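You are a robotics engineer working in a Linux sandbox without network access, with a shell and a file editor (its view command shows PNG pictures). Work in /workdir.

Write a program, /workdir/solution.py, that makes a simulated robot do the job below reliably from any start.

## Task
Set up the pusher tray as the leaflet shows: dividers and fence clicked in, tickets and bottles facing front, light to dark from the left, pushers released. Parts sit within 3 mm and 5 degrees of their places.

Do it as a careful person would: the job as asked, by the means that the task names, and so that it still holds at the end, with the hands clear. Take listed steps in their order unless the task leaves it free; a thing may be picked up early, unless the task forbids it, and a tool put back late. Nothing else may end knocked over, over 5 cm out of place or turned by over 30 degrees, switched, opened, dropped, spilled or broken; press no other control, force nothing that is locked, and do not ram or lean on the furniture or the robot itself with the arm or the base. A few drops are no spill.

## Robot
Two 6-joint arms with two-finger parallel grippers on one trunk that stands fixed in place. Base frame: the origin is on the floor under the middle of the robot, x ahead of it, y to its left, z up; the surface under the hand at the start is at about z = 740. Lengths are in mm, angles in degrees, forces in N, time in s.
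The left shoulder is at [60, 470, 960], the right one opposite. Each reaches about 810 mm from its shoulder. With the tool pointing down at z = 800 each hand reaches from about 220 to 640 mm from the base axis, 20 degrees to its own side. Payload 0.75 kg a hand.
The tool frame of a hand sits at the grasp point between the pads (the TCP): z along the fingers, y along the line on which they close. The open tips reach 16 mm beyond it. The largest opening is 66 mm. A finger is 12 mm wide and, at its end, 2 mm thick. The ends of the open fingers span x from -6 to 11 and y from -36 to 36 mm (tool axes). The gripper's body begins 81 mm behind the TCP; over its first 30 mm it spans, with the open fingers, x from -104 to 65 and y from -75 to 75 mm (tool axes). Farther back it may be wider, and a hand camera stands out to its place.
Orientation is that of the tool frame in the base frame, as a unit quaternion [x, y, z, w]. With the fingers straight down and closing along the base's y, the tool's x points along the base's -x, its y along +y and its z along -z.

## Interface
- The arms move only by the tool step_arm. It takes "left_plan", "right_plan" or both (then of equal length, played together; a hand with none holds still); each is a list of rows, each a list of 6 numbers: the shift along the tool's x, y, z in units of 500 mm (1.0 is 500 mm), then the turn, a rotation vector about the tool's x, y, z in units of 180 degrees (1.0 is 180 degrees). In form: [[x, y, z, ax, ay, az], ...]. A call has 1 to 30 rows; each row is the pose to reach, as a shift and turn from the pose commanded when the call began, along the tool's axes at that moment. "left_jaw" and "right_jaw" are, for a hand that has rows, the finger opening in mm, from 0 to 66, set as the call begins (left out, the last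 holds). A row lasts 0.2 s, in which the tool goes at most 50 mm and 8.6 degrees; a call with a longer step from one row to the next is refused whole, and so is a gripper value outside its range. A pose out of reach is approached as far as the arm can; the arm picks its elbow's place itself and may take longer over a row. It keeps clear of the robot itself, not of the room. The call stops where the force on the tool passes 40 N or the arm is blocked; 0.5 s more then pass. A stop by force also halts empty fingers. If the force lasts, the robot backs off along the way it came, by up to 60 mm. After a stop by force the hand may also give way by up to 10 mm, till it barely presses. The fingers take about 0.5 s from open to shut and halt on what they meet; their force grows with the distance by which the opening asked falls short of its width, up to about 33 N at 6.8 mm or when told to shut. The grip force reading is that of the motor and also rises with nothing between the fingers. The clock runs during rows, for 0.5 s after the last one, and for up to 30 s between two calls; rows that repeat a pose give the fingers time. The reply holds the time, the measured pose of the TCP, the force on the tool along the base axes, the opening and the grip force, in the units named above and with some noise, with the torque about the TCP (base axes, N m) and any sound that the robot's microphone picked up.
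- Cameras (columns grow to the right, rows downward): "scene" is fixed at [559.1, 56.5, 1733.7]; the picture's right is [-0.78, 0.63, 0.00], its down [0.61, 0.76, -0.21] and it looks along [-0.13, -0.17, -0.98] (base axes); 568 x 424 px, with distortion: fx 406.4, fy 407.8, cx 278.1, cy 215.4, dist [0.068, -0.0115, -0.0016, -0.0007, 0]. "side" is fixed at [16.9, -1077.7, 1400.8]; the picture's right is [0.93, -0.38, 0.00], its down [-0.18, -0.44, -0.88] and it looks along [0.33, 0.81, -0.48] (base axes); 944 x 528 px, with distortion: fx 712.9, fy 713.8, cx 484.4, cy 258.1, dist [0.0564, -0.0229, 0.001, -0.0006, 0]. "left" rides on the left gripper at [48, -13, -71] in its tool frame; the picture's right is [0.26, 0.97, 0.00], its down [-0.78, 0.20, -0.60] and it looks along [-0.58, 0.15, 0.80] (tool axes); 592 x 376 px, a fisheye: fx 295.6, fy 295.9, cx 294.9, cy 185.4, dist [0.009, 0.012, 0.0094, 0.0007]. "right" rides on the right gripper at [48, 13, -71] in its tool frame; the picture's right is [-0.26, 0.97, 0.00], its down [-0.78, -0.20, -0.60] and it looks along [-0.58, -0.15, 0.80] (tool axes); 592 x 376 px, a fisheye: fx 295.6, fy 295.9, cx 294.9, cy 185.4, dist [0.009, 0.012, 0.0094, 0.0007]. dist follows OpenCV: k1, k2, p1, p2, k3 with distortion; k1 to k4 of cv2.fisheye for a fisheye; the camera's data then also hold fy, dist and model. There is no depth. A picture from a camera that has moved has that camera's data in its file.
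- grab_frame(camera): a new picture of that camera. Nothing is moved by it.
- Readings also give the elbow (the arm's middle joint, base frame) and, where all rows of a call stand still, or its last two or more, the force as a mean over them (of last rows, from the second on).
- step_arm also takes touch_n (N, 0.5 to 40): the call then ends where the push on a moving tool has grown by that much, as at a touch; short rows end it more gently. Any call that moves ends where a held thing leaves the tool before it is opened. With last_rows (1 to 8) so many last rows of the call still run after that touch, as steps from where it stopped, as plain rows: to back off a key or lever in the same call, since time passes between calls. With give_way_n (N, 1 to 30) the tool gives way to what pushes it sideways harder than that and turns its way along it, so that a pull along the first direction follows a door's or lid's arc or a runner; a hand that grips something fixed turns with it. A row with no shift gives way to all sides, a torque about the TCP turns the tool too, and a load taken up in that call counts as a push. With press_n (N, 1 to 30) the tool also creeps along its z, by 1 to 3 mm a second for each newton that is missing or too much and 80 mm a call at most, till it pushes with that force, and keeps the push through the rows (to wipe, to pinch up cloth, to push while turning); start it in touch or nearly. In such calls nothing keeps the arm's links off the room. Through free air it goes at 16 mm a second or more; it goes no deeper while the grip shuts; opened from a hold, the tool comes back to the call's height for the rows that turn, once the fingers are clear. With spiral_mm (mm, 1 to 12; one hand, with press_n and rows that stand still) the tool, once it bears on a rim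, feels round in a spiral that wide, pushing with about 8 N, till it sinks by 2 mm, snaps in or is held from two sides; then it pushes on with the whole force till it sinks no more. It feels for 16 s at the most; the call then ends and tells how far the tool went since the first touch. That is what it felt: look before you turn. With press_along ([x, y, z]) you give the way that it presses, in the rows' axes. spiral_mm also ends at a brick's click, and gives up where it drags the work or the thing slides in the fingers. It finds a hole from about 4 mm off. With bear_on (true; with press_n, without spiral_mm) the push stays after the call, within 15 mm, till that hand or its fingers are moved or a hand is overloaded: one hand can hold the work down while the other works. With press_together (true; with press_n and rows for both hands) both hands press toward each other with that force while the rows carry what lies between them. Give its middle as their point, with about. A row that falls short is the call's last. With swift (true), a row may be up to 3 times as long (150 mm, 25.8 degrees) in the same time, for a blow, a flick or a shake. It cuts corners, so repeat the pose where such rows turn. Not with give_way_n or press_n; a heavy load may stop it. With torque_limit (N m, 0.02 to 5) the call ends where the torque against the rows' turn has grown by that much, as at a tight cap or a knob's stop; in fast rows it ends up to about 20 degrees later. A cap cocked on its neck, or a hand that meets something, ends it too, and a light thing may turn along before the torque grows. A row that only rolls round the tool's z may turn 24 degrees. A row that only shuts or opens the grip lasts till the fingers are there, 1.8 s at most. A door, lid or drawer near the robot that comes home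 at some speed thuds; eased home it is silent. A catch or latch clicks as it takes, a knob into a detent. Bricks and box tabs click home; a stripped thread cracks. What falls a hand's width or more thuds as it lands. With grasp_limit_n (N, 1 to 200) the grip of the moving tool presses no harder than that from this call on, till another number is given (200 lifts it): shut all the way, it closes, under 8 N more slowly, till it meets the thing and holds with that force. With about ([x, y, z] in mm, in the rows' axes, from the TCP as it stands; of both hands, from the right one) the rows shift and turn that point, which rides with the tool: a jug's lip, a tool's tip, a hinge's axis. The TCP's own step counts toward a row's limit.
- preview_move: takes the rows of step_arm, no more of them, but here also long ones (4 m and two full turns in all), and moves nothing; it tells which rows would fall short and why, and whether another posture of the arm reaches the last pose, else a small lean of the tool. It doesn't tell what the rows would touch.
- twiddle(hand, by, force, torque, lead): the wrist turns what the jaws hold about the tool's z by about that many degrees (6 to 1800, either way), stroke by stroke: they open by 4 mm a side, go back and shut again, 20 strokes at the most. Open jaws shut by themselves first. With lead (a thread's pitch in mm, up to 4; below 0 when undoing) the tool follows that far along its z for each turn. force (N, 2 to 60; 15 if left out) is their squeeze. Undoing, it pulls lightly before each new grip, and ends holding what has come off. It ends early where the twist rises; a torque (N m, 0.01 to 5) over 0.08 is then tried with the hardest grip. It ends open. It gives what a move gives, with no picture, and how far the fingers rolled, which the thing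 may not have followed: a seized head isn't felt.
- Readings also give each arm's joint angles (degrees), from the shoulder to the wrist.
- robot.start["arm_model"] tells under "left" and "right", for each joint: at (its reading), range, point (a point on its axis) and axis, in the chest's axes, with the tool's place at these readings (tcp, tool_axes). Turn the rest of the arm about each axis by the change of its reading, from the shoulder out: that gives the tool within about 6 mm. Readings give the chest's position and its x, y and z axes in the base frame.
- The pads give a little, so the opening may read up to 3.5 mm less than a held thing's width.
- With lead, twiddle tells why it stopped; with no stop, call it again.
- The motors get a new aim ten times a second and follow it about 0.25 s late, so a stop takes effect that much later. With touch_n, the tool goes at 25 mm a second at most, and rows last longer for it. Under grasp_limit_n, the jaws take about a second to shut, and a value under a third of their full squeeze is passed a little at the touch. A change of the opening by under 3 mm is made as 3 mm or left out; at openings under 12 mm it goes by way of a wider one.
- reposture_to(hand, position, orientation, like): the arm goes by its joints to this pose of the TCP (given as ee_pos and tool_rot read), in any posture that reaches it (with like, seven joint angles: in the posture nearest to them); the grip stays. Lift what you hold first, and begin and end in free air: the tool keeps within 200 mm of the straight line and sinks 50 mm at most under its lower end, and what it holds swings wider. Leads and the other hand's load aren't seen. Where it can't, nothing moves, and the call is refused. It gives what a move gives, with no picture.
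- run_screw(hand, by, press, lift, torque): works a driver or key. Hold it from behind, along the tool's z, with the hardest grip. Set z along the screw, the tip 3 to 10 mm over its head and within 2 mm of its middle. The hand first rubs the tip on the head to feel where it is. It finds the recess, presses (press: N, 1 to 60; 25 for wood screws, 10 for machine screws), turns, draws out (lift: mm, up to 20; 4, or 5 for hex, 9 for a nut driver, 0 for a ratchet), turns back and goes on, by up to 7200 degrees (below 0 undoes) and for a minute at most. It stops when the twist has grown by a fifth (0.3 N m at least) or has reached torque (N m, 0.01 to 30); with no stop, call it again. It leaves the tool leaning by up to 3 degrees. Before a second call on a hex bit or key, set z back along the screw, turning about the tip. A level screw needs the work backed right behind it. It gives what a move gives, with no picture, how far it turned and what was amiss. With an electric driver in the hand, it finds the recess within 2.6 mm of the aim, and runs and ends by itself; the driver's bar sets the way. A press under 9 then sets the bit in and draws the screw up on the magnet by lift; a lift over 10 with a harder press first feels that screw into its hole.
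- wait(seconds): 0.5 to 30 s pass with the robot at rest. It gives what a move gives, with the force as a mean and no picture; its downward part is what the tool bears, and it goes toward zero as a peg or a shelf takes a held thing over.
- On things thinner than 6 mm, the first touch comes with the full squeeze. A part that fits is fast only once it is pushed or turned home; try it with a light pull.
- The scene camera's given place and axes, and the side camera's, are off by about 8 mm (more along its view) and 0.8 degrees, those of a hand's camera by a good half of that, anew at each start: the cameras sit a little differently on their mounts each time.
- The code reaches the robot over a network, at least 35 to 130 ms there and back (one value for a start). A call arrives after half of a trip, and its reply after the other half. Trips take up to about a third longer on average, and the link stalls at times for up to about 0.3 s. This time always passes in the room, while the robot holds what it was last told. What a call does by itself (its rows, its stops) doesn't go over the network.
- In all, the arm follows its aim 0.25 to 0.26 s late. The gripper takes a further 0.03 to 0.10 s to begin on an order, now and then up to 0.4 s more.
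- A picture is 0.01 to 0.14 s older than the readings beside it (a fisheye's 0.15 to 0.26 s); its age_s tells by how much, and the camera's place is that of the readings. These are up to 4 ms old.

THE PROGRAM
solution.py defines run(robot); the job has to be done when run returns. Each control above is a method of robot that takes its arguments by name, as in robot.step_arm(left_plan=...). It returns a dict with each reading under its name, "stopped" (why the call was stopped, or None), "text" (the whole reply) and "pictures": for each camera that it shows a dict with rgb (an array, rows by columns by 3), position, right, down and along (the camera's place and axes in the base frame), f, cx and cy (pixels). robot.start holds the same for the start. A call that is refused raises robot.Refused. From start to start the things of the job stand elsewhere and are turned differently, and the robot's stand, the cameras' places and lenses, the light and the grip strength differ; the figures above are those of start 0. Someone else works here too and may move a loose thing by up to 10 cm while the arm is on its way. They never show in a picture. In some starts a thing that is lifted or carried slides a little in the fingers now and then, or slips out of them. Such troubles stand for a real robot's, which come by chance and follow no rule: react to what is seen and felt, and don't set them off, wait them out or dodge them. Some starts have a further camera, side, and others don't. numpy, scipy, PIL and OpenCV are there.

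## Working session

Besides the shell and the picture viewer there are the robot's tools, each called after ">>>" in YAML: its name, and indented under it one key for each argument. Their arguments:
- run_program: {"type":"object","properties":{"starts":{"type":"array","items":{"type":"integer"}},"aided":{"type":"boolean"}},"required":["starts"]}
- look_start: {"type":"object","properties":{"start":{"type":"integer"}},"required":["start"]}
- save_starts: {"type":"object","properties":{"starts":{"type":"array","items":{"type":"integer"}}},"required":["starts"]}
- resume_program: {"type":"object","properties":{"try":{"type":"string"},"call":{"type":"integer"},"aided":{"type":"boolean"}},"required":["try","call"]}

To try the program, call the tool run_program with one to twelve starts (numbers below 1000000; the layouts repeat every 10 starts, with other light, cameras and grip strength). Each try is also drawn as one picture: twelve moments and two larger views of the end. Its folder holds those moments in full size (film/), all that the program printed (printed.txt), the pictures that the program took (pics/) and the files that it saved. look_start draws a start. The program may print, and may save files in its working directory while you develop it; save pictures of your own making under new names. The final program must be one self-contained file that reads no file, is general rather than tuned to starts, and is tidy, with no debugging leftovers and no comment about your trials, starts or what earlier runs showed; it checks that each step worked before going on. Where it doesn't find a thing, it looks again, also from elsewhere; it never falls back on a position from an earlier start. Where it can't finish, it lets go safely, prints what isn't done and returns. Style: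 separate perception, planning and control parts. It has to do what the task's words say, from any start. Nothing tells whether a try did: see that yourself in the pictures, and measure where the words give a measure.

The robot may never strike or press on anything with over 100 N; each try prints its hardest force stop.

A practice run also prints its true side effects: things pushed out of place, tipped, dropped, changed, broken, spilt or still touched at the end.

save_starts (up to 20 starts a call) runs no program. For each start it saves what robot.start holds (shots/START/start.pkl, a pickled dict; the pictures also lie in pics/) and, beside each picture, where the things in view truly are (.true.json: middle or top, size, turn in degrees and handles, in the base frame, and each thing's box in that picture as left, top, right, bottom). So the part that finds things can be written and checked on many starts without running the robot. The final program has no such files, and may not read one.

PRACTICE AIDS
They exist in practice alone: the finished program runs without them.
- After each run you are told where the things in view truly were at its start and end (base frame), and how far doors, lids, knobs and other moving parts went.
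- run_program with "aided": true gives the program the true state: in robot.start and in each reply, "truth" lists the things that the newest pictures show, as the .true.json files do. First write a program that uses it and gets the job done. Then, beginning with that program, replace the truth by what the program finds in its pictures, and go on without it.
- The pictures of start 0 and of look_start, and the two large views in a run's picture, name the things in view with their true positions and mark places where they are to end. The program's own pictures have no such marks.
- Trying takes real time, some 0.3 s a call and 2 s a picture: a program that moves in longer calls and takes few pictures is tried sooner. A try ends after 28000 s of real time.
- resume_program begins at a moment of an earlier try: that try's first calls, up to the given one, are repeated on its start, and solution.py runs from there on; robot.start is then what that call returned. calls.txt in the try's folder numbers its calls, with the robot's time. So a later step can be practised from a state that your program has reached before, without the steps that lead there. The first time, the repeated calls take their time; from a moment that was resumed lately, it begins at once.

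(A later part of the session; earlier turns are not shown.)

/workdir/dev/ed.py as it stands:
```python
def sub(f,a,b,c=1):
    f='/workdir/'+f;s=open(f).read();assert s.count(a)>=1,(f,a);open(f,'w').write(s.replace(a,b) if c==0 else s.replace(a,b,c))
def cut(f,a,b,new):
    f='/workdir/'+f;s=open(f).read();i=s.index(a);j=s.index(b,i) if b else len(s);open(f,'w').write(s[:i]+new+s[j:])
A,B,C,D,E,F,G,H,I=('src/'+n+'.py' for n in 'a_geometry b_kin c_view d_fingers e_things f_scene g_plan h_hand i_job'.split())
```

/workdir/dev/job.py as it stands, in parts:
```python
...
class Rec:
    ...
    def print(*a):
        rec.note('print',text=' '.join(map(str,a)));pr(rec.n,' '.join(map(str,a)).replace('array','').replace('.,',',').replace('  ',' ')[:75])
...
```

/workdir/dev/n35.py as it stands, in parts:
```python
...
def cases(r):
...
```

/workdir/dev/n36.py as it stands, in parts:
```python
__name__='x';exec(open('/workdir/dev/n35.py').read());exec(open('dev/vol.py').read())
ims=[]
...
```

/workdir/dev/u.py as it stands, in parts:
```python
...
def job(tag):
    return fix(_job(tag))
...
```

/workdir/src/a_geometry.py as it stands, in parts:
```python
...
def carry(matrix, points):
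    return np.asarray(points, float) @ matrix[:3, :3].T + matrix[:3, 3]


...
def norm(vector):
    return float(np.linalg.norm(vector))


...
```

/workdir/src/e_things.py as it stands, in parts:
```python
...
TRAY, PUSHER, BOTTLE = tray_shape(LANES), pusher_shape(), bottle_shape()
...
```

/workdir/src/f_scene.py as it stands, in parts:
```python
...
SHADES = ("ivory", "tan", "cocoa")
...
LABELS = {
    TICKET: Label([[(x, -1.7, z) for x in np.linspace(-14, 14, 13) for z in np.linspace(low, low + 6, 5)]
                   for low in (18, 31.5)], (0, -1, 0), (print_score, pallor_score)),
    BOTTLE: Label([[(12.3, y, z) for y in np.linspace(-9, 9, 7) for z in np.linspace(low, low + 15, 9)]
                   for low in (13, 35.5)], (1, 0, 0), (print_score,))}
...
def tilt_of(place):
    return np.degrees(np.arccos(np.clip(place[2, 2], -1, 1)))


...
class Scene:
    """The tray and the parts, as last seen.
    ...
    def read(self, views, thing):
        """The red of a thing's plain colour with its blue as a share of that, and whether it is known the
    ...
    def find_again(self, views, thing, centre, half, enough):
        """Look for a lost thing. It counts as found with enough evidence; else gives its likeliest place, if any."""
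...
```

```bash
cd /workdir && cat src/d_fingers.py src/e_things.py
```

```text
# One finger in the tool's frame; y counts outward from the face of its tip.
FINGER_TIP_NEAR, FINGER_TIP_FAR = (7.6, 0.05, 16.4), (-2.1, -0.1, 16.0)
FINGER_BACK = ((7.26, 1.79, 17.07), (17.4, 22.8, -31.6))
FINGER_FRONT = ((-2.1, -0.1, 16.0), (-24.17, 6.17, -45.16))
FINGER_HULLS = (
    [(7.6, 0, 16.5), (-2.1, 0, 16.2), (7.3, 1.8, 17.1), (-2.1, 1.8, 16.5), (19.5, 27.2, -42), (17, 5.5, -42),
     (-28.5, 7.3, -57), (-28.5, 20, -57), (-5, 26, -42)],
    [(19, 5.5, -40), (19, 25.5, -40), (24, 5.5, -44), (24, 25.5, -44), (25, 6, -51), (25, 25.5, -51), (23, 7, -57),
     (23, 26, -57), (16, 7, -62), (16, 27, -62), (-30, 7.5, -62), (-30, 26, -62), (-30, 7.5, -75), (-30, 26, -75)])
# The hand cameras on their mounts, in the tool's frame, before calibration.
MOUNTS = {"left": pose((47.7, -12.6, -70.7), turn((-31.16, -23.98, 72.42))),
          "right": pose((48.3, 12.6, -70.8), turn((-25.68, -33.40, 100.78)))}


def finger_points(points, opening, side):
    return (np.array(points, float) + (0, opening / 2, 0)) * (1, side, 1)


def finger_edges(opening):
    edges = []
    for side in (1, -1):
        for ends, bright, trim in (((FINGER_TIP_NEAR, FINGER_TIP_FAR), (0, -side, 0), 0.15),
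                                   (FINGER_BACK, (1, side, 1), 0.04), (FINGER_FRONT, (0, -side, 0), 0.04)):
            start, end = finger_points(ends, opening, side)
            edges.append((start + trim * (end - start), end - trim * (end - start), bright, ()))
    return Edges("shade", edges, 1.2)


def finger_mask(view, mount, opening):
    """Pixels that the fingers hide."""
    return view.cover([carry(inverse(mount), finger_points(hull, opening, side))
                       for side in (1, -1) for hull in FINGER_HULLS])


def calibrate_mount(hand, shots):
    """True place of a hand's camera in the tool's frame, from pictures of the fingers at known openings."""
    def place(x):
        return inverse(MOUNTS[hand] @ nudge(x))

    for view, _ in shots:
        view.images["shade"] = np.minimum(view.images["grey"], 160)
    parts = [(view, finger_edges(opening), place, ()) for view, opening in shots]
    fit = fit_edges(parts, (3, 3, 6, 0.35, 0.35, 0.35), reaches=(40, 30, 20, 12, 6, 3, 2, 2), least_step=8)
    return MOUNTS[hand] @ nudge(fit.x), fit.share


# ======================================================================================
# Perception: the shapes of the things
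# ======================================================================================

TABLE = 740.0
UP, DOWN = (0, 0, 1), (0, 0, -1)


class Shape:
    """A kind of thing, in a frame at the middle of its underside: its edges and the boxes that it fills.

    The first `clear` boxes are see-through. `coarse` is the spacing of edge points in a search, and
    `slides` tells for some of the six axes by how much a fit can stick wrongly. `falls` holds turns
    in which the thing may come to rest, and `twins` turns about its middle that leave its form alike.
    `whole` is the same kind with the edges that it shows when it doesn't stand in its usual way.
    """

    def __init__(self, name, layers, boxes, coarse, slides, clear=0, falls=(), twins=(), whole=None):
        self.name, self.layers, self.coarse, self.clear = name, layers, coarse, clear
        self.slides = [sense * size * np.eye(6)[axis] for axis in slides for size in slides[axis] for sense in (1, -1)]
        self.boxes = [(np.array(low, float), np.array(high, float)) for low, high in boxes]
        self.low = np.min([low for low, _ in self.boxes], axis=0)
        self.high = np.max([high for _, high in self.boxes], axis=0)
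        self.middle = (self.low + self.high) / 2
        self.skin = np.concatenate([hull_points(box_corners(low, high), max(6.0, norm(high - low) / 30))
                                    for low, high in self.boxes])
        self.rests = [np.eye(4)] + [self.resting(fall) for fall in falls]
        self.twins = [pose(self.middle) @ twin @ pose(-self.middle) @ spin(z=flip)
                      for twin in (np.eye(4), *twins) for flip in (0, 180)]
        self.whole = copy.copy(self)
        self.whole.layers = whole or layers

    def resting(self, place):
        """The pose, turned like the given one, in which the thing rests with its middle over the origin."""
        return shift(*-carry(place, self.middle)[:2], -carry(place, self.skin)[:, 2].min()) @ place

    def solids(self, frame):
        return [(frame, low, high) for low, high in self.boxes]

    def screens(self, frame):
        return self.solids(frame)[self.clear:]


# The tray's x runs from its front to its back, its y to the left.
TRAY_HALF, TRAY_TOP = (108.8, 91.8), 18.0
LANES, PACKED = (52.0, 0.0, -52.0), (-63.0, -37.0, -11.0)
PUSHER_PARKED, PUSHER_THICK, PUSHER_HALF, PUSHER_TOP = 74.2, 3.0, 14.9, 53.8


def pusher_shape(x=0.0, y=0.0, z=0.0):
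    """A pusher's plate and the spring behind it; the frame lies at the foot of the plate's face."""
    at = np.array([x, y, z])
    low, high = at + (0, -PUSHER_HALF, 0), at + (PUSHER_THICK, PUSHER_HALF, PUSHER_TOP)
    boxes = [(low - (1, 1, 0), high + 1), (low - (0, 1, 0), at + (20, PUSHER_HALF + 1, 12))]
    edges = Edges("grey", box_outline(low + (0, 0, 5), high, -1, skip=[DOWN]), 2.0)
    return Shape("pusher", [edges], boxes, 10.0, {0: (4,)})


def tray_shape(parked):
    """The tray, with the pushers of the given lanes drawn back."""
    (length, width), top = TRAY_HALF, TRAY_TOP
    edges = box_outline((-length, -width, 0), (length, width, top))
    edges.append(((-length, 5 - width, top), (-length, width - 5, top), (-1, 0, -1), [(-1, 0, 0)]))
    boxes = []
    for lane in LANES:
        for side in (1, -1):
            edges.append(((-63.8, lane + 4 * side, top), (71.2, lane + 4 * side, top), (0, -side, 0), [UP]))
        edges += 2 * [((-64.8, lane - 3, top), (-64.8, lane + 3, top), (1, 0, 0), [UP])]
    for lane in parked:
        pusher = pusher_shape(PUSHER_PARKED, lane, top)
        edges += pusher.layers[0].listed
        boxes += pusher.boxes
    return Shape("tray", [Edges("grey", edges, 4.0, boxes)], boxes + [((-length, -width, 0), (length, width, top))],
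                 30.0, {0: (12, 24, 36)})


# Dividers, the fence and tickets are flat: their x runs along them.
FOOT_HALF, FOOT_TOP = 4.85, 5.5


def rail_shape(name, length, top, rim_low=None):
    """A clear blade on a white foot; with `rim_low`, it has a red rim from there up."""
    foot = (-length / 2, -FOOT_HALF, 0), (length / 2, FOOT_HALF, FOOT_TOP)
    sides = top_outline(foot[0][:2], foot[1][:2], FOOT_TOP)
    rim = (-length / 2, -1.3, rim_low or top - 1), (length / 2, 1.3, top)
    layers = [Edges("pale", sides[0::2], 5.0, [rim]), Edges("pale", 3 * sides[1::2], 3.0, [rim])]
    blade = (-length / 2, -1.3, FOOT_TOP), (length / 2, 1.3, top)
    whole = [Edges("pale", box_outline(*foot, -1), 5.0)]
    if rim_low:
        layers.append(Edges("red", box_outline(*rim, -1), 4.0))
        whole.append(layers[-1])
    else:
        layers.append(Edges("pale", top_outline(rim[0][:2], rim[1][:2], top), 8.0))
        whole.append(Edges("pale", box_outline(*blade, -1, skip=[DOWN]), 4.0, [foot]))
    fall = spin(x=90 + np.degrees(np.arctan2(FOOT_HALF - 1.3, top - FOOT_TOP)))
    return Shape(name, layers, [blade, foot, rim], 20.0, {0: (7, 14), 1: (3,)}, 1, [fall], whole=whole)


TICKET_HALF, TICKET_TOP, LABEL_LOW, LABEL_TOP = (20.9, 1.7), 41.0, 14.5, 27.5
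RACK_PLACES, RACK_FLOOR = (-70.0, 0.0, 70.0), 5.0
RACK_BOX = np.array([-101.0, -20.0, -RACK_FLOOR]), np.array([101.0, 20.0, 12.0])


def ticket_shape(name, places):
    """Coloured plates in a row, each with a white label on the face that looks along -y."""
    length, half = TICKET_HALF

    def band(rim, label, outward):
        low, high = sorted((rim, label))
        outline = [edge for x in places for edge in
                   box_outline((x - length, -half, low), (x + length, half, high), -1, skip=[-np.array(outward)])]
        borders = [((x + 3 - length, -half, label), (x + length - 3, -half, label), outward, [(0, -1, 0)])
                   for x in places]
        return [Edges("warm or pale", outline, 2.0), Edges("warm", borders, 3.0)]

    upper, lower = band(TICKET_TOP, LABEL_TOP, UP), band(0.0, LABEL_LOW, DOWN)
    boxes = [((x - length, -half, 0), (x + length, half, TICKET_TOP)) for x in places]
    return Shape(name, upper, boxes, 12.0, {0: (3,), 1: (2, 4), 4: (16,)},
                 falls=[spin(x=angle) for angle in (90, -90, 45, -45)] + [spin(y=24), spin(y=-24)],
                 twins=[spin(y=angle) for angle in (90, 180, 270)], whole=upper + lower)


# A bottle's front looks along its -x.
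BOTTLE_HALF, BOTTLE_SHOULDER = (12.3, 22.1), 60.5
CAP_RADIUS, CAP_BOTTOM, CAP_TOP = 10.8, 63.0, 92.5


def bottle_shape():
    body = (-BOTTLE_HALF[0], -BOTTLE_HALF[1], 0), (BOTTLE_HALF[0], BOTTLE_HALF[1], BOTTLE_SHOULDER)
    cap = (-CAP_RADIUS, -CAP_RADIUS, BOTTLE_SHOULDER), (CAP_RADIUS, CAP_RADIUS, CAP_TOP)
    layers = [Edges("warm", box_outline(*body, -1), 3.0, [cap]),
              Edges("pale", cylinder_outline(CAP_RADIUS, CAP_BOTTOM, CAP_TOP), 3.0)]
    return Shape("bottle", layers, [body, cap], 20.0, {0: (4,), 5: (10, 22)},
                 falls=[spin(y=90), spin(y=90) @ spin(z=90)],
                 whole=[Edges("not blue", box_outline(*body, -1), 3.0, [cap]),
                        Edges("pale", cylinder_outline(CAP_RADIUS, CAP_BOTTOM, CAP_TOP), 3.0, [body])])


# The leaflet's board leans back on its easel; its x runs up the board from the middle of its lower edge.
BOARD_LEAN = shift(z=4) @ spin(y=-61)
BOARD = Shape("leaflet", [Edges("pale", top_outline((0, -210), (300, 210), 0), 12.0)],
              [((0, -210, -150), (300, 210, 0))], 25.0, {})
TRAY, PUSHER, BOTTLE = tray_shape(LANES), pusher_shape(), bottle_shape()
TICKET, RACK = ticket_shape("ticket", [0.0]), ticket_shape("row of tickets", RACK_PLACES)
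DIVIDER, FENCE = rail_shape("divider", 160.0, 38.0), rail_shape("fence", 158.0, 48.5, 44.5)


# ======================================================================================
# Perception: finding and measuring things
# ======================================================================================

def locate(views, shape, guess, spread, boxes=(), reach=8, about=None):
    """Fit a thing's pose in the room to pictures.

    `spread` is the doubt of the guess along and about the thing's own axes, or those of the frame `about`.
    """
    pivot = guess if about is None else about
    own = inverse(pivot) @ guess
    boxes = [(inverse(guess) @ frame, low, high) for frame, low, high in boxes]
    parts = [(view, edges, lambda x, placed=inverse(view.pose) @ pivot: placed @ nudge(x) @ own, boxes)
             for view in views for edges in shape.layers]
    reaches = [value for value in (20, 16, 12, 8, 5, 3) if value <= reach] + [2, 2]
    best = first = fit_edges(parts, spread, None, reaches)
    for slide in shape.slides if about is None else ():
        if best.share < 0.93 and (np.abs(first.x + slide) < 4 * np.array(spread))[slide != 0].all():
            fit = fit_edges(parts, spread, first.x + slide, reaches[-5:])
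            best = fit if fit.share > best.share + 0.01 else best
    best.pose = pivot @ nudge(best.x) @ own
    return best


def likely_places(views, shape, frame, half, yaws, most, step=3.0, blur=1.8, taken=(), rest=None):
    """The best supported poses of a thing about a frame, with their support, best first.

    Its middle keeps clear of the boxes that are `taken`.
    """
    rest = shape.rests[0] if rest is None else rest
    sweeps = [sweep(view, shape, rest, frame, half, yaws, step, blur) for view in views]
    xs, ys = sweeps[0][:2]
    support, count = (sum(each[i] for each in sweeps) for i in (2, 3))
    score = support / (count + 0.3 * count.max() / len(views) + 1)
    best, turned = score.max(axis=0), score.argmax(axis=0)
    grid = carry(frame, np.stack(np.meshgrid(xs, ys, [10], indexing="ij"), -1)[:, :, 0])

    def strike_out(boxes):
        for place, low, high in boxes:
            local = carry(inverse(place), grid)
            best[((local > low - 9) & (local < high + 9)).all(axis=-1)] = -1

    strike_out(taken)
    places = []
    for _ in range(most):
        i, j = np.unravel_index(best.argmax(), best.shape)
        places.append((frame @ flat_pose(xs[i], ys[j], 0, yaws[turned[i, j]]) @ rest, float(best[i, j])))
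        strike_out([(places[-1][0], shape.low, shape.high)])
    return places


def bottle_votes(views, grid):
    """How far the pictures agree that each point of a grid lies in a bottle's body, and in its black cap."""
    votes, count = np.zeros(grid.shape[:-1] + (2,), np.float32), np.ones(grid.shape[:-1], np.float32)
    for view in views:
        red, warm, pixels = view.images["pale"], view.images["warm"], view.pixels(grid)
        body = np.maximum(np.clip(warm / (0.1 * red + 4), -1, 1), np.clip((red - 235) / 20, -1, 0.7))
        shown = view.shows(pixels)
        votes += sample(np.dstack([body, np.clip((90 - red) / 50, 0, 1)]), pixels) * shown[..., None]
        count += shown
    return votes / count[..., None]


def bottle_probes():
    """Points in and round a bottle, from the middle of its body, with the vote that each reads and its weight."""
    lattice = np.array(list(itertools.product((-1, 0, 1), repeat=3)))
    shell = [lattice[axis @ lattice.T != 0] * np.where(axis, (22, 32, 40), (6, 14, 20)) for axis in np.eye(3)]
    rings = np.array([(np.cos(angle), np.sin(angle), z) for angle in np.radians(range(0, 360, 60)) for z in (42, 56)])
    groups = ((lattice * (8, 18, 26), 0, 1.0), (np.concatenate(shell), 0, -1.0),
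              (rings * (6, 6, 1), 1, 0.7), (rings * (22, 22, 1), 1, -0.7))
    return map(np.array, zip(*((point, vote, weight / len(points)) for points, vote, weight in groups for point in points)))


def bottle_guesses(views, centre, half, step=5.0):
    """Poses, turned any way, at which the colours in pictures are those of a bottle."""
    border, back = 15, shift(z=-BOTTLE_SHOULDER / 2)
    size = (np.r_[np.multiply(half, 2), 130] / step).astype(int) + 2 * border
    grid = np.r_[np.subtract(centre, half), TABLE + 10] + step * (np.moveaxis(np.indices(size), 0, -1) - border)
    votes = bottle_votes(views, grid)
    blobs = ndimage.gaussian_filter(votes[..., 0], 2) - ndimage.gaussian_filter(votes[..., 0], 6)
    blobs = blobs[(slice(border, -border),) * 3]
    peaks = np.argwhere(blobs == ndimage.maximum_filter(blobs, 7))
    angles = list(itertools.product(range(0, 360, 15), range(0, 125, 15), range(0, 180, 15)))
    turns = Rotation.from_euler("ZYZ", angles, degrees=True).as_matrix()
    points, which, weights = bottle_probes()
    strides = np.array(votes.strides[:3]) // votes.itemsize
    offsets = np.round(points @ turns.transpose(0, 2, 1) / step).astype(int) @ strides + which
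    lowest, guesses = (carry(back, BOTTLE.skin) @ turns[:, 2].T).min(axis=0), []
    for peak in peaks[np.argsort(-blobs[tuple(peaks.T)])[:5]]:
        cells = peak + border + np.array(list(itertools.product(range(-2, 3), repeat=3)))
        scores = np.array([votes.take(cell @ strides + offsets) @ weights - (grid[tuple(cell)][2] + lowest < TABLE - 8)
                           for cell in cells])
        for _ in range(4):
            i, k = np.unravel_index(scores.argmax(), scores.shape)
            guesses.append((scores[i, k], pose(grid[tuple(cells[i])], turns[k]) @ back))
            alike = (turns[:, :, 2] @ turns[k, :, 2] > 0.87) & (np.abs(turns[:, :, 0] @ turns[k, :, 0]) > 0.87)
            scores[:, alike] = -1
    best = max(score for score, _ in guesses)
    return [place for score, place in guesses if score > max(0.65 * best, 0.3)]


ARM_ERROR_SPREAD = np.r_[2, 1.2, 1.2, 3.5, 3.5, 3, 3, 3, 1.2, 1.2, 3, 0.3, 0.3, 0.3, 2, 2, 2, 0.3, 0.3, 0.3]


def calibrate_arms(hands, sightings, tray):
    """Errors of the arms, and the tray's place, from sightings (hand, joint angles, tray in the tool's frame)."""
    count = len(ARM_ERROR_SPREAD)
    spread = np.r_[np.tile(ARM_ERROR_SPREAD, len(hands)), 30, 30, 10]
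    noise = np.array([0.7, 0.7, 0.7, 0.25, 0.25, 0.25])

    def unpack(x):
        links = {hand: hand.read_links.with_errors(x[i * count:(i + 1) * count]) for i, hand in enumerate(hands)}
        return links, tray @ flat_pose(x[-3], x[-2], 0, x[-1])

    def misses(x):
        links, place = unpack(x)
        back = inverse(place)
        return np.concatenate([as_six(back @ links[hand].forward(angles) @ seen) / noise
                               for hand, angles, seen in sightings])

    x = np.zeros(len(spread))
    for stage in range(4):
        miss, slopes = jacobian(misses, x)
        size = np.repeat((miss.reshape(-1, 6) ** 2).mean(axis=1), 6)
        weight = 1 / (1 + size / 4) if stage > 1 else np.ones(len(miss))
        x -= np.linalg.solve(slopes.T @ (slopes * weight[:, None]) + np.diag(spread ** -2.0),
                             slopes.T @ (miss * weight) + x / spread ** 2)
    return unpack(x)
```

```bash
cd /workdir && cat dev/u.py dev/job.py dev/n35.py dev/drops3.py dev/s.py
```

```text
import sys,json,glob,os,pickle,time
sys.path.insert(0,'/workdir');os.chdir('/workdir')
for _f in sorted(glob.glob('/workdir/src/*.py')): exec(compile(open(_f).read(),_f,'exec'))
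from mont import mont
np.set_printoptions(precision=2,suppress=True,linewidth=200)
def show(c,sc=1.5,gam=1.0):
    im=(255*(c.rgb[...,::-1]/255.)**gam).astype(np.uint8)
    im=cv2.resize(im,None,fx=sc,fy=sc,interpolation=cv2.INTER_CUBIC)
    return im
def dots(im,uv,col=(0,0,255),sc=1.5,r=1):
    for p in (np.asarray(uv).reshape(-1,2)+.5)*sc-.5:
        if np.abs(p).max()<1e4: cv2.circle(im,tuple(np.round(p*16).astype(int)),int(r*16),col,-1,cv2.LINE_AA,4)
def maskline(im,view,sc=1.5):
    for c in cv2.findContours(view.blocked,cv2.RETR_LIST,cv2.CHAIN_APPROX_NONE)[0]: dots(im,c[::4,0],(0,255,255),sc,.7)
def flip(im): return im[::-1,::-1].copy()
def chest(st): return pose(st['chest position'])
def reading(o,h): return pose(o[h+'_ee_pos'],Rotation.from_quat(o[h+'_tool_rot']).as_matrix())
def load(run):
    global START,LOG,NOTES,RUN
    RUN=glob.glob(f'runs/{run}*')[0] if not os.path.isdir(f'runs/{run}') else f'runs/{run}'
    START,LOG,NOTES=pickle.load(open(RUN+'/log.pkl','rb'))
    global FILES
    fs=sorted(glob.glob(RUN+'/pics/*.png'),key=lambda f:int(os.path.basename(f).split('_')[0]));ns=[n for n,_ in pics()];FILES=dict(zip(ns[::-1],fs[::-1]))
    return LOG
BAL={};ALTER=lambda im:im
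def balance():
    BAL.clear();n0=[x[0] for x in NOTES if x[1]=='check survey'][0];j=job('survey');out={}
    for h in j.hands:
        vs=[view(n) for n in [n for n,c in pics() if n<n0 and c==h.side][-3:]]
        for v in vs: v.pose=h.links.forward(v.d['angles'])@h.mount
        out[h.side]=colour_balance([(v,locate([v],TRAY,j.scene.tray,(3,3,3,1,1,1)).pose) for v in vs])
    BAL.update(out)
def pics(): return [(n,k['camera']) for n,name,k,d in LOG if name=='grab_frame']
def view(n):
    _,_,k,d=[x for x in LOG if x[0]==n][0]
    v=View(dict(d['pic'],rgb=ALTER(cv2.imread(FILES[n])[...,::-1])),d.get('balance',BAL.get(k['camera'],np.ones(3))));v.d=d;v.n=n;v.side=k['camera']
    if 'tool' in d: v.tool=d['tool'];v.mount=d['mount'];v.pose=d['tool']@d['mount'];v.blocked=finger_mask(v,d['mount'],d['opening'])
    return v
def lab(im,t): cv2.putText(im,str(t),(3,14),0,0.5,(0,255,255),1);return im
def sheet(ns,cols=3,sc=1,out='v/a.png',gam=1.0):
    cv2.imwrite(out,mont([lab(flip(show(view(n),sc,gam)) if view(n).side in('left','right') else show(view(n),sc,gam),n) for n in ns],cols))
def moves(a,b,h='left'):
    K=Linkage(START['arm_model'][h],chest(START))
    for n,name,k,d in LOG:
        if a<=n<=b and name=='step_arm' and h+'_plan' in k:
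            print(n,len(k[h+'_plan']),np.array(k[h+'_plan'][-1])*ROW_UNITS,'pos',d[h+'_ee_pos'],'q',np.array(d[h+'_joint angles'])[K.moving],'F',d.get(h+'_mean force',d[h+'_wrist_force']),d[h+'_gripper_width'],d['stopped'] or '',{a:b for a,b in d.items() if not a.startswith(('left_','right_','chest','time','stopped','left joints','right joints'))} or '')
def lags(h='left',T=None):
    K=Linkage(START['arm_model'][h],chest(START));q=K.home.copy();T=K.home_tool if T is None else T;out=[]
    for n,name,k,d in LOG:
        if name=='reposture_to' and k['hand']==h: T=pose(k['position'],Rotation.from_quat(k['orientation']).as_matrix())
        elif name=='step_arm' and h+'_plan' in k: T=T@nudge(np.array(k[h+'_plan'][-1])*ROW_UNITS)
        else: continue
        qm=np.array(d[h+'_joint angles'])[K.moving]
        if d['stopped']: T=reading(d,h)
        qc=K.solve(T,qm);out.append((n,qc,qm,d))
    return out
def crop(v,cx,cy,w,h,sc,gam=1.0,pts=None):
    im=show(v,sc,gam)
    if pts is not None: dots(im,pts,sc=sc,r=1)
    im=flip(im);return im[max(0,int((cy-h/2)*sc)):int((cy+h/2)*sc),max(0,int((cx-w/2)*sc)):int((cx+w/2)*sc)]
def state(tag):
    n,_,k=[x for x in NOTES if x[1]=='check '+tag][-1];hs,st=pickle.loads(k['state']);H={}
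    for d in hs:
        h=Hand.__new__(Hand);h.__dict__.update(d)
        for k in('links','read_links'):
            l=Linkage.__new__(Linkage);l.__dict__.update(d[k]);setattr(h,k,l)
        H[h.side]=h
    return H,st
def tagged(tag,side=None): return [v for v in (view(n) for n,t,_ in NOTES if t==tag) if side in(None,v.side)]
def truths(W): return [(t['name'],W@flat_pose(t['centre'][0],t['centre'][1],t['foot_top_z'][0],t['yaw']+90)) for t in START['truth']]
def overlay(v,shape,T,sc=3,boxes=(),w=200,h=200):
    im=show(v,sc);ps=[]
    for e,c in zip(shape.layers,((0,0,255),(0,255,0),(255,0,255))):
        p=edge_pixels(v,e,inverse(v.pose)@T,[(inverse(T)@f,a,b) for f,a,b in boxes])[1];dots(im,p,c,sc,1);ps.append(p)
    p=np.concatenate(ps);c=(p.min(0)+p.max(0))/2 if len(p) else v.size/2
    x=int(np.clip(c[0]-w/2,0,v.size[0]-w)*sc);y=int(np.clip(c[1]-h/2,0,v.size[1]-h)*sc)
    im=im[y:y+int(h*sc),x:x+int(w*sc)];return flip(im) if v.fisheye else im
def close_views(tag,key,starts=range(20,30),run='009'):
    out=[]
    for s in starts:
        load(f'{run}_start{s}');H,(tray,W)=state('cal');TT=[T for n,T in truths(W) if key in n]
        for v in tagged(tag):
            T=min(TT,key=lambda T:norm((inverse(T)@v.tool)[:2,3]-((-10,0) if 'side' in tag else (-40,0))));v.s=s;v.all=truths(W);out.append((v,T))
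    return out
_j=open('/workdir/dev/job.py').read();exec(_j[_j.index('import pickle'):_j.index('_run=run')])
def job(tag):
    return fix(_job(tag))
def fix(j):
    if j.scene and not hasattr(j.scene,"holder"): j.scene.holder=[];j.scene.ledges=[(f[0]@shift(z=12),RACK_BOX[1][:2]+10) for f in j.scene.fixtures[1:]]
    return j
def _job(tag):
    return thaw([x for x in NOTES if x[1]=='check '+tag][-1][2]['state'])
def tpose(t):
    T=flat_pose(t['centre'][0],t['centre'][1],t['foot_top_z'][0],t['yaw']+90)
    return T@spin(z=-90) if 'ticket' in t['name'] else T
def truth_at(n):
    for m,name,k,d in LOG[::-1]:
        if m<=n and 'truth' in d: return d['truth']
    return START.get('truth',[])
def W0():
    S=[thaw(x[2]['state']).scene for x in NOTES if x[1].startswith('check')][0]
    return S.tray@inverse(tpose([t for t in START['truth'] if 'tray' in t['name']][0])) if 'truth' in START else np.eye(4)
def story(a=0,b=9999,mv=False):
    W=W0();ev=[(n,1,t,k) for n,t,k in NOTES]+[(n,0,name,(k,d)) for n,name,k,d in LOG];ev.sort(key=lambda e:e[:2])
    f1=lambda x:' '.join('%.1f'%v for v in x)
    for n,_,t,k in ev:
        if not a<=n<=b: continue
        if t=='fit' and (k['by'][1] in ('colour','take_stock','read','is_gone') or k['by'][0]=='search'): continue
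        if t=='fit':
            c=[W@tpose(x) for x in truth_at(n) if k['shape'] in x['name']];e=''
            if c:
                T=min(c,key=lambda T:norm((T-k['pose'])[:3,3]));e=as_six(inverse(T)@k['pose']) if (inverse(T)@k['pose'])[0,0]>0 else as_six(inverse(T@spin(z=180))@k['pose']);e=f1(e) if norm(e[:3])<25 else ''
            print(n,'  ',k['shape'],k['by'][0] if k['by'][0]!='measure' else k['by'][1],'%.2f/%d'%(k['share'],k['n']),'| d',f1(as_six(inverse(k['guess'])@k['pose'])),'| err',e)
        elif t=='pick': print(n,'PICK',k['side'],k['thing'],'->',k['slot'],'p%.0f h%.0f'%(pitch_of(k['grasp']),heading_of(k['grasp'])),f1(k['pose'][:3,3]))
        elif t=='print': print(n,'PRINT',k['text'])
        elif t=='step_arm':
            k,d=k;s='left' if 'left_plan' in k else 'right'
            if d['stopped'] or 'heard' in d or mv:
                print(n,d['stack'][1:3],f1(d['tool'][:3,3]) if 'tool' in d else '','miss '+f1(np.r_[(d['tool']-d['goal'])[:3,3]]) if 'goal' in d and 'tool' in d else '','F',f1(d.get(s+'_mean force',d[s+'_wrist_force'])),'w',d[s+'_gripper_width'],d.get('heard',''),(d['stopped'] or '')[:120])


import pickle, sys, traceback, zlib, base64, time, io
np.set_printoptions(precision=2,suppress=True,linewidth=200)
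QUIET=True
_SH=dict(TRAY=TRAY,PUSHER=PUSHER,TICKET=TICKET,BOTTLE=BOTTLE,DIVIDER=DIVIDER,FENCE=FENCE)
def _ids():
    d={'shape '+k:v for k,v in _SH.items()}
    d.update({'slot %d'%i:s for i,s in enumerate(SLOTS+STOPOVERS)});return d
def freeze(o):
    ids={id(v):k for k,v in _ids().items()};memo={}
    def f(x):
        if id(x) in ids: return ('@id',ids[id(x)])
        if isinstance(x,Rec) or type(x).__name__=='Robot': return ('@robot',)
        if isinstance(x,View): return None
        if isinstance(x,Shape): return ('@tray',)
        if type(x).__name__ in('Job','Hand','Linkage','Scene','Thing','Transfer','Slot','Grasp'):
            if id(x) in memo: return ('@ref',memo[id(x)])
            memo[id(x)]=len(memo);n=memo[id(x)];return ('@obj',n,type(x).__name__,{k:f(v) for k,v in x.__dict__.items()})
        if isinstance(x,list): return [f(v) for v in x]
        if isinstance(x,tuple): return ('@tuple',[f(v) for v in x])
        if isinstance(x,dict): return ('@dict',[(f(k),f(v)) for k,v in x.items()])
        return x
    return zlib.compress(pickle.dumps(f(o)))
def thaw(b,robot=None):
    ids=_ids();memo={}
    def f(x):
        if isinstance(x,list): return [f(v) for v in x]
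        if isinstance(x,tuple) and x and isinstance(x[0],str):
            if x[0]=='@tuple': return tuple(f(v) for v in x[1])
            if x[0]=='@id': return ids[x[1]]
            if x[0]=='@robot': return robot
            if x[0]=='@tray': return None
            if x[0]=='@ref': return memo[x[1]]
            if x[0]=='@dict': return {f(k):f(v) for k,v in x[1]}
            if x[0]=='@obj':
                c=globals()[x[2]];o=memo[x[1]]=c.__new__(c);o.__dict__.update({k:f(v) for k,v in x[3].items()})
                if x[2]=='Scene' and o.tray_shape is None:o.tray_shape=tray_shape(o.parked)
                if x[2]=='Scene' and not hasattr(o,'holder'):o.holder=[];o.ledges=[(f[0]@shift(z=12),RACK_BOX[1][:2]+10) for f in o.fixtures[1:]]
                if x[2]=='Hand' and not hasattr(o,'balance'):o.balance=np.ones(3)
                if x[2]=='Thing' and not hasattr(o,'searches'):o.searches=0
                if x[2]=='Hand' and not hasattr(o,'barred'):o.barred=[];o.refuge=None
                if x[2]=='Job' and not hasattr(o,'out'):
                    o.out=[o.working] if o.working else []
                    if o.working:o.working.refuge=o.refuge
                return o
        return x
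    return f(pickle.loads(zlib.decompress(b)))
class Rec:
    def __init__(s,robot,n=0):
        s.r=robot;s.start=robot.start;s.Refused=robot.Refused;s.n=n;s.log=[];s.notes=[];s.hands=[]
    def __getattr__(s,name):
        if name.startswith('__'): raise AttributeError(name)
        f=getattr(s.r,name)
        def g(**k):
            o=f(**k);s.n+=1
            d={a:b for a,b in o.items() if a not in('pictures','text')}
            fr=sys._getframe(1);st=[]
            while fr and len(st)<9: st.append(fr.f_code.co_name);fr=fr.f_back
            d['stack']=st
            if o.get('stopped'): d['text']=o['text']
            if name=='grab_frame':
                d['pic']={a:b for a,b in o['pictures'][k['camera']].items() if a!='rgb'}
                for h in s.hands:
                    if h.side==k['camera']: d.update(tool=h.tool,mount=h.mount,opening=h.opening,angles=h.angles,balance=h.balance)
            else: d.pop('truth',None)
            s.log.append((s.n,name,k,d))
            return o
        return g
    def note(s,tag,**k): s.notes.append((s.n,tag,k))
    def save(s): pickle.dump(({a:b for a,b in s.start.items() if a!='pictures'},s.log,s.notes),open('log.pkl','wb'))
_run=run
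def run(robot):
    global locate,print
    rec=Rec(robot);loc=locate;pr=print
    def locate(views,shape,guess,spread,*a,**k):
        f=loc(views,shape,guess,spread,*a,**k);fr=sys._getframe(1)
        rec.note('fit',shape=shape.name,by=(fr.f_code.co_name,fr.f_back.f_code.co_name),guess=guess,pose=f.pose,share=f.share,n=f.looked_for,views=len(views));return f
    def print(*a):
        rec.note('print',text=' '.join(map(str,a)));pr(rec.n,' '.join(map(str,a)).replace('array','').replace('.,',',').replace('  ',' ')[:75])
    def wrapm(cls,name,before=None,after=None):
        m=getattr(cls,name,None)
        if m is None:return
        def w(self,*a,**k):
            if before:before(self,*a)
            r=m(self,*a,**k)
            if after:after(self,r,*a,**k)
            return r
        setattr(cls,name,w)
    init=Job.__init__
    def new(self,r):
        if 'RESUME' in globals(): rec.n=RESUME[0];self.__dict__.update(thaw(base64.b64decode(RESUME[1]),rec).__dict__)
        else: init(self,r)
        rec.hands=self.hands;rec.job=self
    Job.__init__=new
    wrapm(Job,'advance',lambda j:rec.note('check '+open_slots(j.scene)[0].name,state=freeze(j)))
    wrapm(Job,'recover',lambda j:rec.note('check recover %d'%j.troubles,state=freeze(j)))
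    wrapm(Job,'inspect',lambda j:rec.note('check inspect',state=freeze(j)))
    wrapm(Job,'identify',lambda j,t:rec.note('identify',thing=str(t),pose=t.pose))
    wrapm(Scene,'find_again',None,lambda s,r,v,t,*a:print('find',t,'LOST' if t.lost else (t.middle.round(),round(tilt_of(t.pose)),round(yaw_of(t.pose)))))
    wrapm(Job,'survey',lambda j:rec.note('check survey',state=freeze(j)))
    wrapm(Job,'release',lambda j,l,*a:rec.note('check pusher %d'%l,state=freeze(j)))
    wrapm(Job,'pick',lambda j,t,*a:rec.note('pick',side=t.hand.side,thing=str(t.thing),pose=t.thing.pose,grasp=t.grasp.tool,slot=t.slot.name if t.slot else 'table',place=t.place,cost=t.cost))
    wrapm(Hand,'take',None,lambda h,r,*a,**k:rec.log and rec.log[-1][3].update(tool=h.tool))
    wrapm(Job,'lower',None,lambda j,r,h,s,*a,**k:r<(6.5 if s.clicks else 4) or print('high',s.name,round(r,1)))
    wrapm(Hand,'move',None,lambda h,r,*a,**k:rec.log[-1][3].update(goal=a[-1]))
    t0=time.process_time();global MOST_TROUBLES;MOST_TROUBLES=globals().get('DEV_TROUBLES',4)
    try: (experiment if 'experiment' in globals() else _run)(rec)
    except Exception: pr(rec.n,traceback.format_exc()[-500:])
    try: rec.note('check end',state=freeze(rec.job))
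    except Exception: pass
    pr('calls',rec.n,'cpu',round(time.process_time()-t0))
    rec.save()
exec(open('/workdir/dev/u.py').read())
from scipy import ndimage
cv2.setNumThreads(1)
def cases(r):
    load(r);W=W0();seen={}
    if not any('balance' in d for _,_,_,d in LOG): balance()
    for n,tag,k in NOTES:
        if tag=='print' and k['text'].startswith('find') and 'bottle' in k['text']:
            ns=[m for m,c in pics() if m<=n][-5:];d=[x for x in LOG if x[0]==n][0][3];scan='scan' in d['stack']
            if scan and d['stack'] and view(n).side=='left': continue
            ck=[x for x in NOTES if x[0]<=n and x[1].startswith('check')][-1];j=thaw(ck[2]['state']);S=j.scene
            T={tuple(t['centre']):t for m in ns for t in truth_at(m) if 'bottle' in t['name']};T=[(carry(W,np.array(c)),t) for c,t in T.items()]
            B=[t for t in S.things if t.shape is BOTTLE];V=[view(m) for m in ns]
            for h in j.hands:
                if h.load: h.load.lose()
            for b in B:
                if not b.lost and min(norm(b.middle-c) for c,_ in T)>12 and any(v.shows(v.pixels(b.middle[None]))[0] for v in V): b.lose()
            free=[(c,t) for c,t in T if all(b.lost or norm(b.middle-c)>12 for b in B)]
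            if not free or not S.lost(): continue
            key=(tuple(sorted(tuple(t['centre']) for c,t in free)),scan);seen[key]=seen.get(key,0)+1
            if seen[key]>1: continue
            th=min(S.lost(),key=lambda b:min(norm(b.middle-c) for c,_ in free))
            yield n,S,V,th,(HALVES['right'] if scan else (th.middle[:2],(140,140))),free,scan,'LOST' not in k['text']
if __name__=='__main__':
  exec(open('dev/vol.py').read())
  for r in sys.argv[1:]:
    for n,S,V,th,(c,half),free,scan,old in cases(r):
        t0=time.time();views=[v.without([(S.tray_shape,S.tray)]) for v in V];VV=[copy.copy(v) for v in V]
        for v in VV: v.hide([b for o in S.known() if o.shape in LABELS for b in o.shape.screens(o.pose)])
        G=bottle_guesses(VV,c,half,S.solids()[1:]);R=[];top=max([sc for _,sc in G]+[0]);G=[g for g in G if g[1]>.6*top]
        for rest in BOTTLE.rests:
            st=rest is BOTTLE.rests[0]
            G+=[(p,-s) for p,s in likely_places(views,BOTTLE.whole,shift(*c,TABLE),half,np.arange(-180,0 if st else 180,12),2,4.,2.2,S.solids()[1:],rest) if s>.1]
        for g,sc in G:
            f=S.measure(views,th,(5,5,4,8,8,8),12,g,True);e=min((norm(carry(f.pose,BOTTLE.middle)-c),t.get('tilt',0)) for c,t in free)
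            F=[S.measure([v],th,(1.2,1.2,1.2,.3,.3,.3),5,f.pose,True) for v in views];f2=Fit(0,0,sum(x.found for x in F),sum(x.looked_for for x in F));f2.pose=f.pose
            R.append((S.evidence(views,th,f2),e[0],sc,f2.share,abs(tilt_of(f.pose)-e[1]),S.evidence(views,th,f)))
        good=[x for x in R if x[1]<8];bad=[x for x in R if x[1]>=8]
        print(r[9:],n,'scan' if scan else 'near','old',int(old),[t.get('tilt',0) for c,t in free],'good %.1f e %.0f sc %.2f sh %.2f dt %.0f (%.1f)'%max(good) if good else 'MISS','| bad %.1f e %.0f sc %.2f'%max(bad)[:3] if bad else '',flush=True)

_pick=Job.pick;_count={};_plan={}
def _dropping(J,t):
    _pick(J,t);h=t.hand;k=t.thing.shape.name;S=J.scene
    if not _plan:
        _plan['rng']=rng=np.random.default_rng(int(abs(J.robot.start['left_ee_pos'][0])*10)+int(abs(J.robot.start['right_ee_pos'][2])*10)+SEED)
        for i in rng.choice(NTOT,NDROP,replace=False): _plan[k if 0 else 'bottle',int(i)+1]=1
    if not t.thing.stands or t.slot is None: return
    _count[k]=_count.get(k,0)+1
    if (k,_count[k]) not in _plan: return
    rng=_plan['rng'];T=h.tool;a=rng.uniform(0,2*np.pi)
    h.move(within_reach(h,shift(z=rng.uniform(20,65))@pose(T[:3,3],turn(np.array([np.cos(a),np.sin(a),0])*rng.uniform(8,20))@T[:3,:3])))
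    print('DROP',t.thing,(h.tool@inverse(h.grasp))[:3,3].round())
    h.load=None;h.grip(min(h.opening+12,66));h.grip(0.);h.load=t.thing
    raise Trouble('made-up slip')
Job.pick=_dropping
exec(open('/workdir/dev/u.py').read())
load(sys.argv[1]);story(int(sys.argv[2]),int(sys.argv[3]),len(sys.argv)>4)
```

```bash
cd /workdir && PYTHONPATH=dev python3 - <<'X'
from ed import *
sub('dev/job.py',"                if x[2]=='Hand' and not hasattr(o,'balance')","""                if x[2]=='Scene' and not hasattr(o,'palette'):o.palette={(sh,sd):np.median([t.colour for t in o.things if t.shape is sh and t.shade==sd],axis=0) for sh in LABELS for sd in SHADES} if o.things and all(getattr(t,'colour',None) is not None for t in o.things if t.shape in LABELS) else {}
                if x[2]=='Hand' and not hasattr(o,'balance')""")
sub('dev/job.py',"""print('find',t,'LOST' if t.lost else""","""print('find',t,'LOST %s'%(None if r is None else r.round()) if t.lost else""")
X
cat > dev/n38.py <<'X'
_s=open('/workdir/dev/n35.py').read();exec(_s[:_s.index("if __name__")])
for r in sys.argv[1:]:
    for n,S,V,th,(c,half),free,scan,old in cases(r):
        t0=time.time();ev=[];E=Scene.evidence
        def e2(s,v,t,p):
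            x=E(s,v,t,p);ev.append((x,min(norm(carry(p,BOTTLE.middle)-c) for c,_ in free)));return x
        Scene.evidence=e2
        h=S.find_again(V,th,c,half,3.0);Scene.evidence=E
        e,tl=min((norm(th.middle-c),t.get('tilt',0)) for c,t in free)
        bad=[x for x in ev if x[1]>8]
        print(r[9:],n,'scan' if scan else 'near','old',int(old),[t.get('tilt',0) for c,t in free],'hint' if h is not None else 'LOST' if th.lost else 'found e %.1f dt %.0f'%(e,tilt_of(th.pose)-tl),'best %.1f %.0f'%max(ev) if ev else '','bad %.1f'%max(bad)[0] if bad else '','%.0fs'%(time.time()-t0),flush=True)
X
ls runs | grep -E '^02[1-7]' | tr '\n' ' '
(python3 dev/n38.py 027_start5058 027_start120 027_start121 027_start122 027_start123 > v/o1.txt 2>&1 &) ; python3 dev/n38.py 027_start124 027_start125 027_start126 027_start127 027_start129 > v/o2.txt 2>&1; sleep 20; cat v/o1.txt v/o2.txt
```

```text
021_start110 021_start111 021_start113 021_start114 021_start115 021_start116 021_start117 021_start118 026_start116 026_start5009 026_start5017 026_start5042 026_start5045 026_start5047 026_start5058 026_start5066 026_start5069 026_start5077 027_start120 027_start121 027_start122 027_start123 027_start124 027_start125 027_start126 027_start127 027_start129 027_start5058 120 562 near old 0 [90] hint best 1.8 1 bad -3.0 13s
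120 633 near old 0 [90] found e 0.8 dt 2 best 3.5 0 bad -4.8 12s
121 425 near old 1 [45] hint best 1.6 1 bad -4.5 14s
121 475 scan old 0 [45] hint best 1.2 3 bad -3.4 21s
122 803 near old 0 [72] hint best 2.4 1 bad -2.7 10s
123 350 near old 0 [79] hint best 1.5 2 bad -3.8 11s
123 419 near old 1 [90] found e 1.4 dt 1 best 3.7 1 bad -4.9 11s
123 505 near old 1 [90] hint best -3.9 33 bad -3.9 11s
123 558 scan old 0 [90] hint best -1.3 4 bad -2.0 16s
123 875 near old 1 [90, 90] hint best 3.0 1  10s
124 394 near old 0 [86] hint best 0.0 3 bad -4.5 14s
124 416 scan old 0 [86] hint best -2.3 7 bad -5.2 19s
126 569 near old 0 [90] found e 3.2 dt 4 best 4.4 3 bad -1.4 15s
126 591 scan old 0 [90] hint best 1.3 4 bad -3.9 18s
126 717 near old 0 [90] hint best 2.4 2 bad -7.4 13s
126 739 scan old 0 [90] hint best 1.2 1 bad -5.1 20s
127 740 near old 0 [0] found e 1.8 dt 0 best 7.6 2 bad -9.9 13s
129 353 near old 1 [90] hint best 1.2 3 bad -2.7 11s
129 379 near old 1 [90, 90] found e 3.5 dt 0 best 4.8 3 bad -2.6 10s
129 401 scan old 0 [90] hint best -1.9 254 bad -1.9 25s
129 413 near old 0 [90] found e 2.4 dt -1 best 4.3 2 bad -2.1 13s
```

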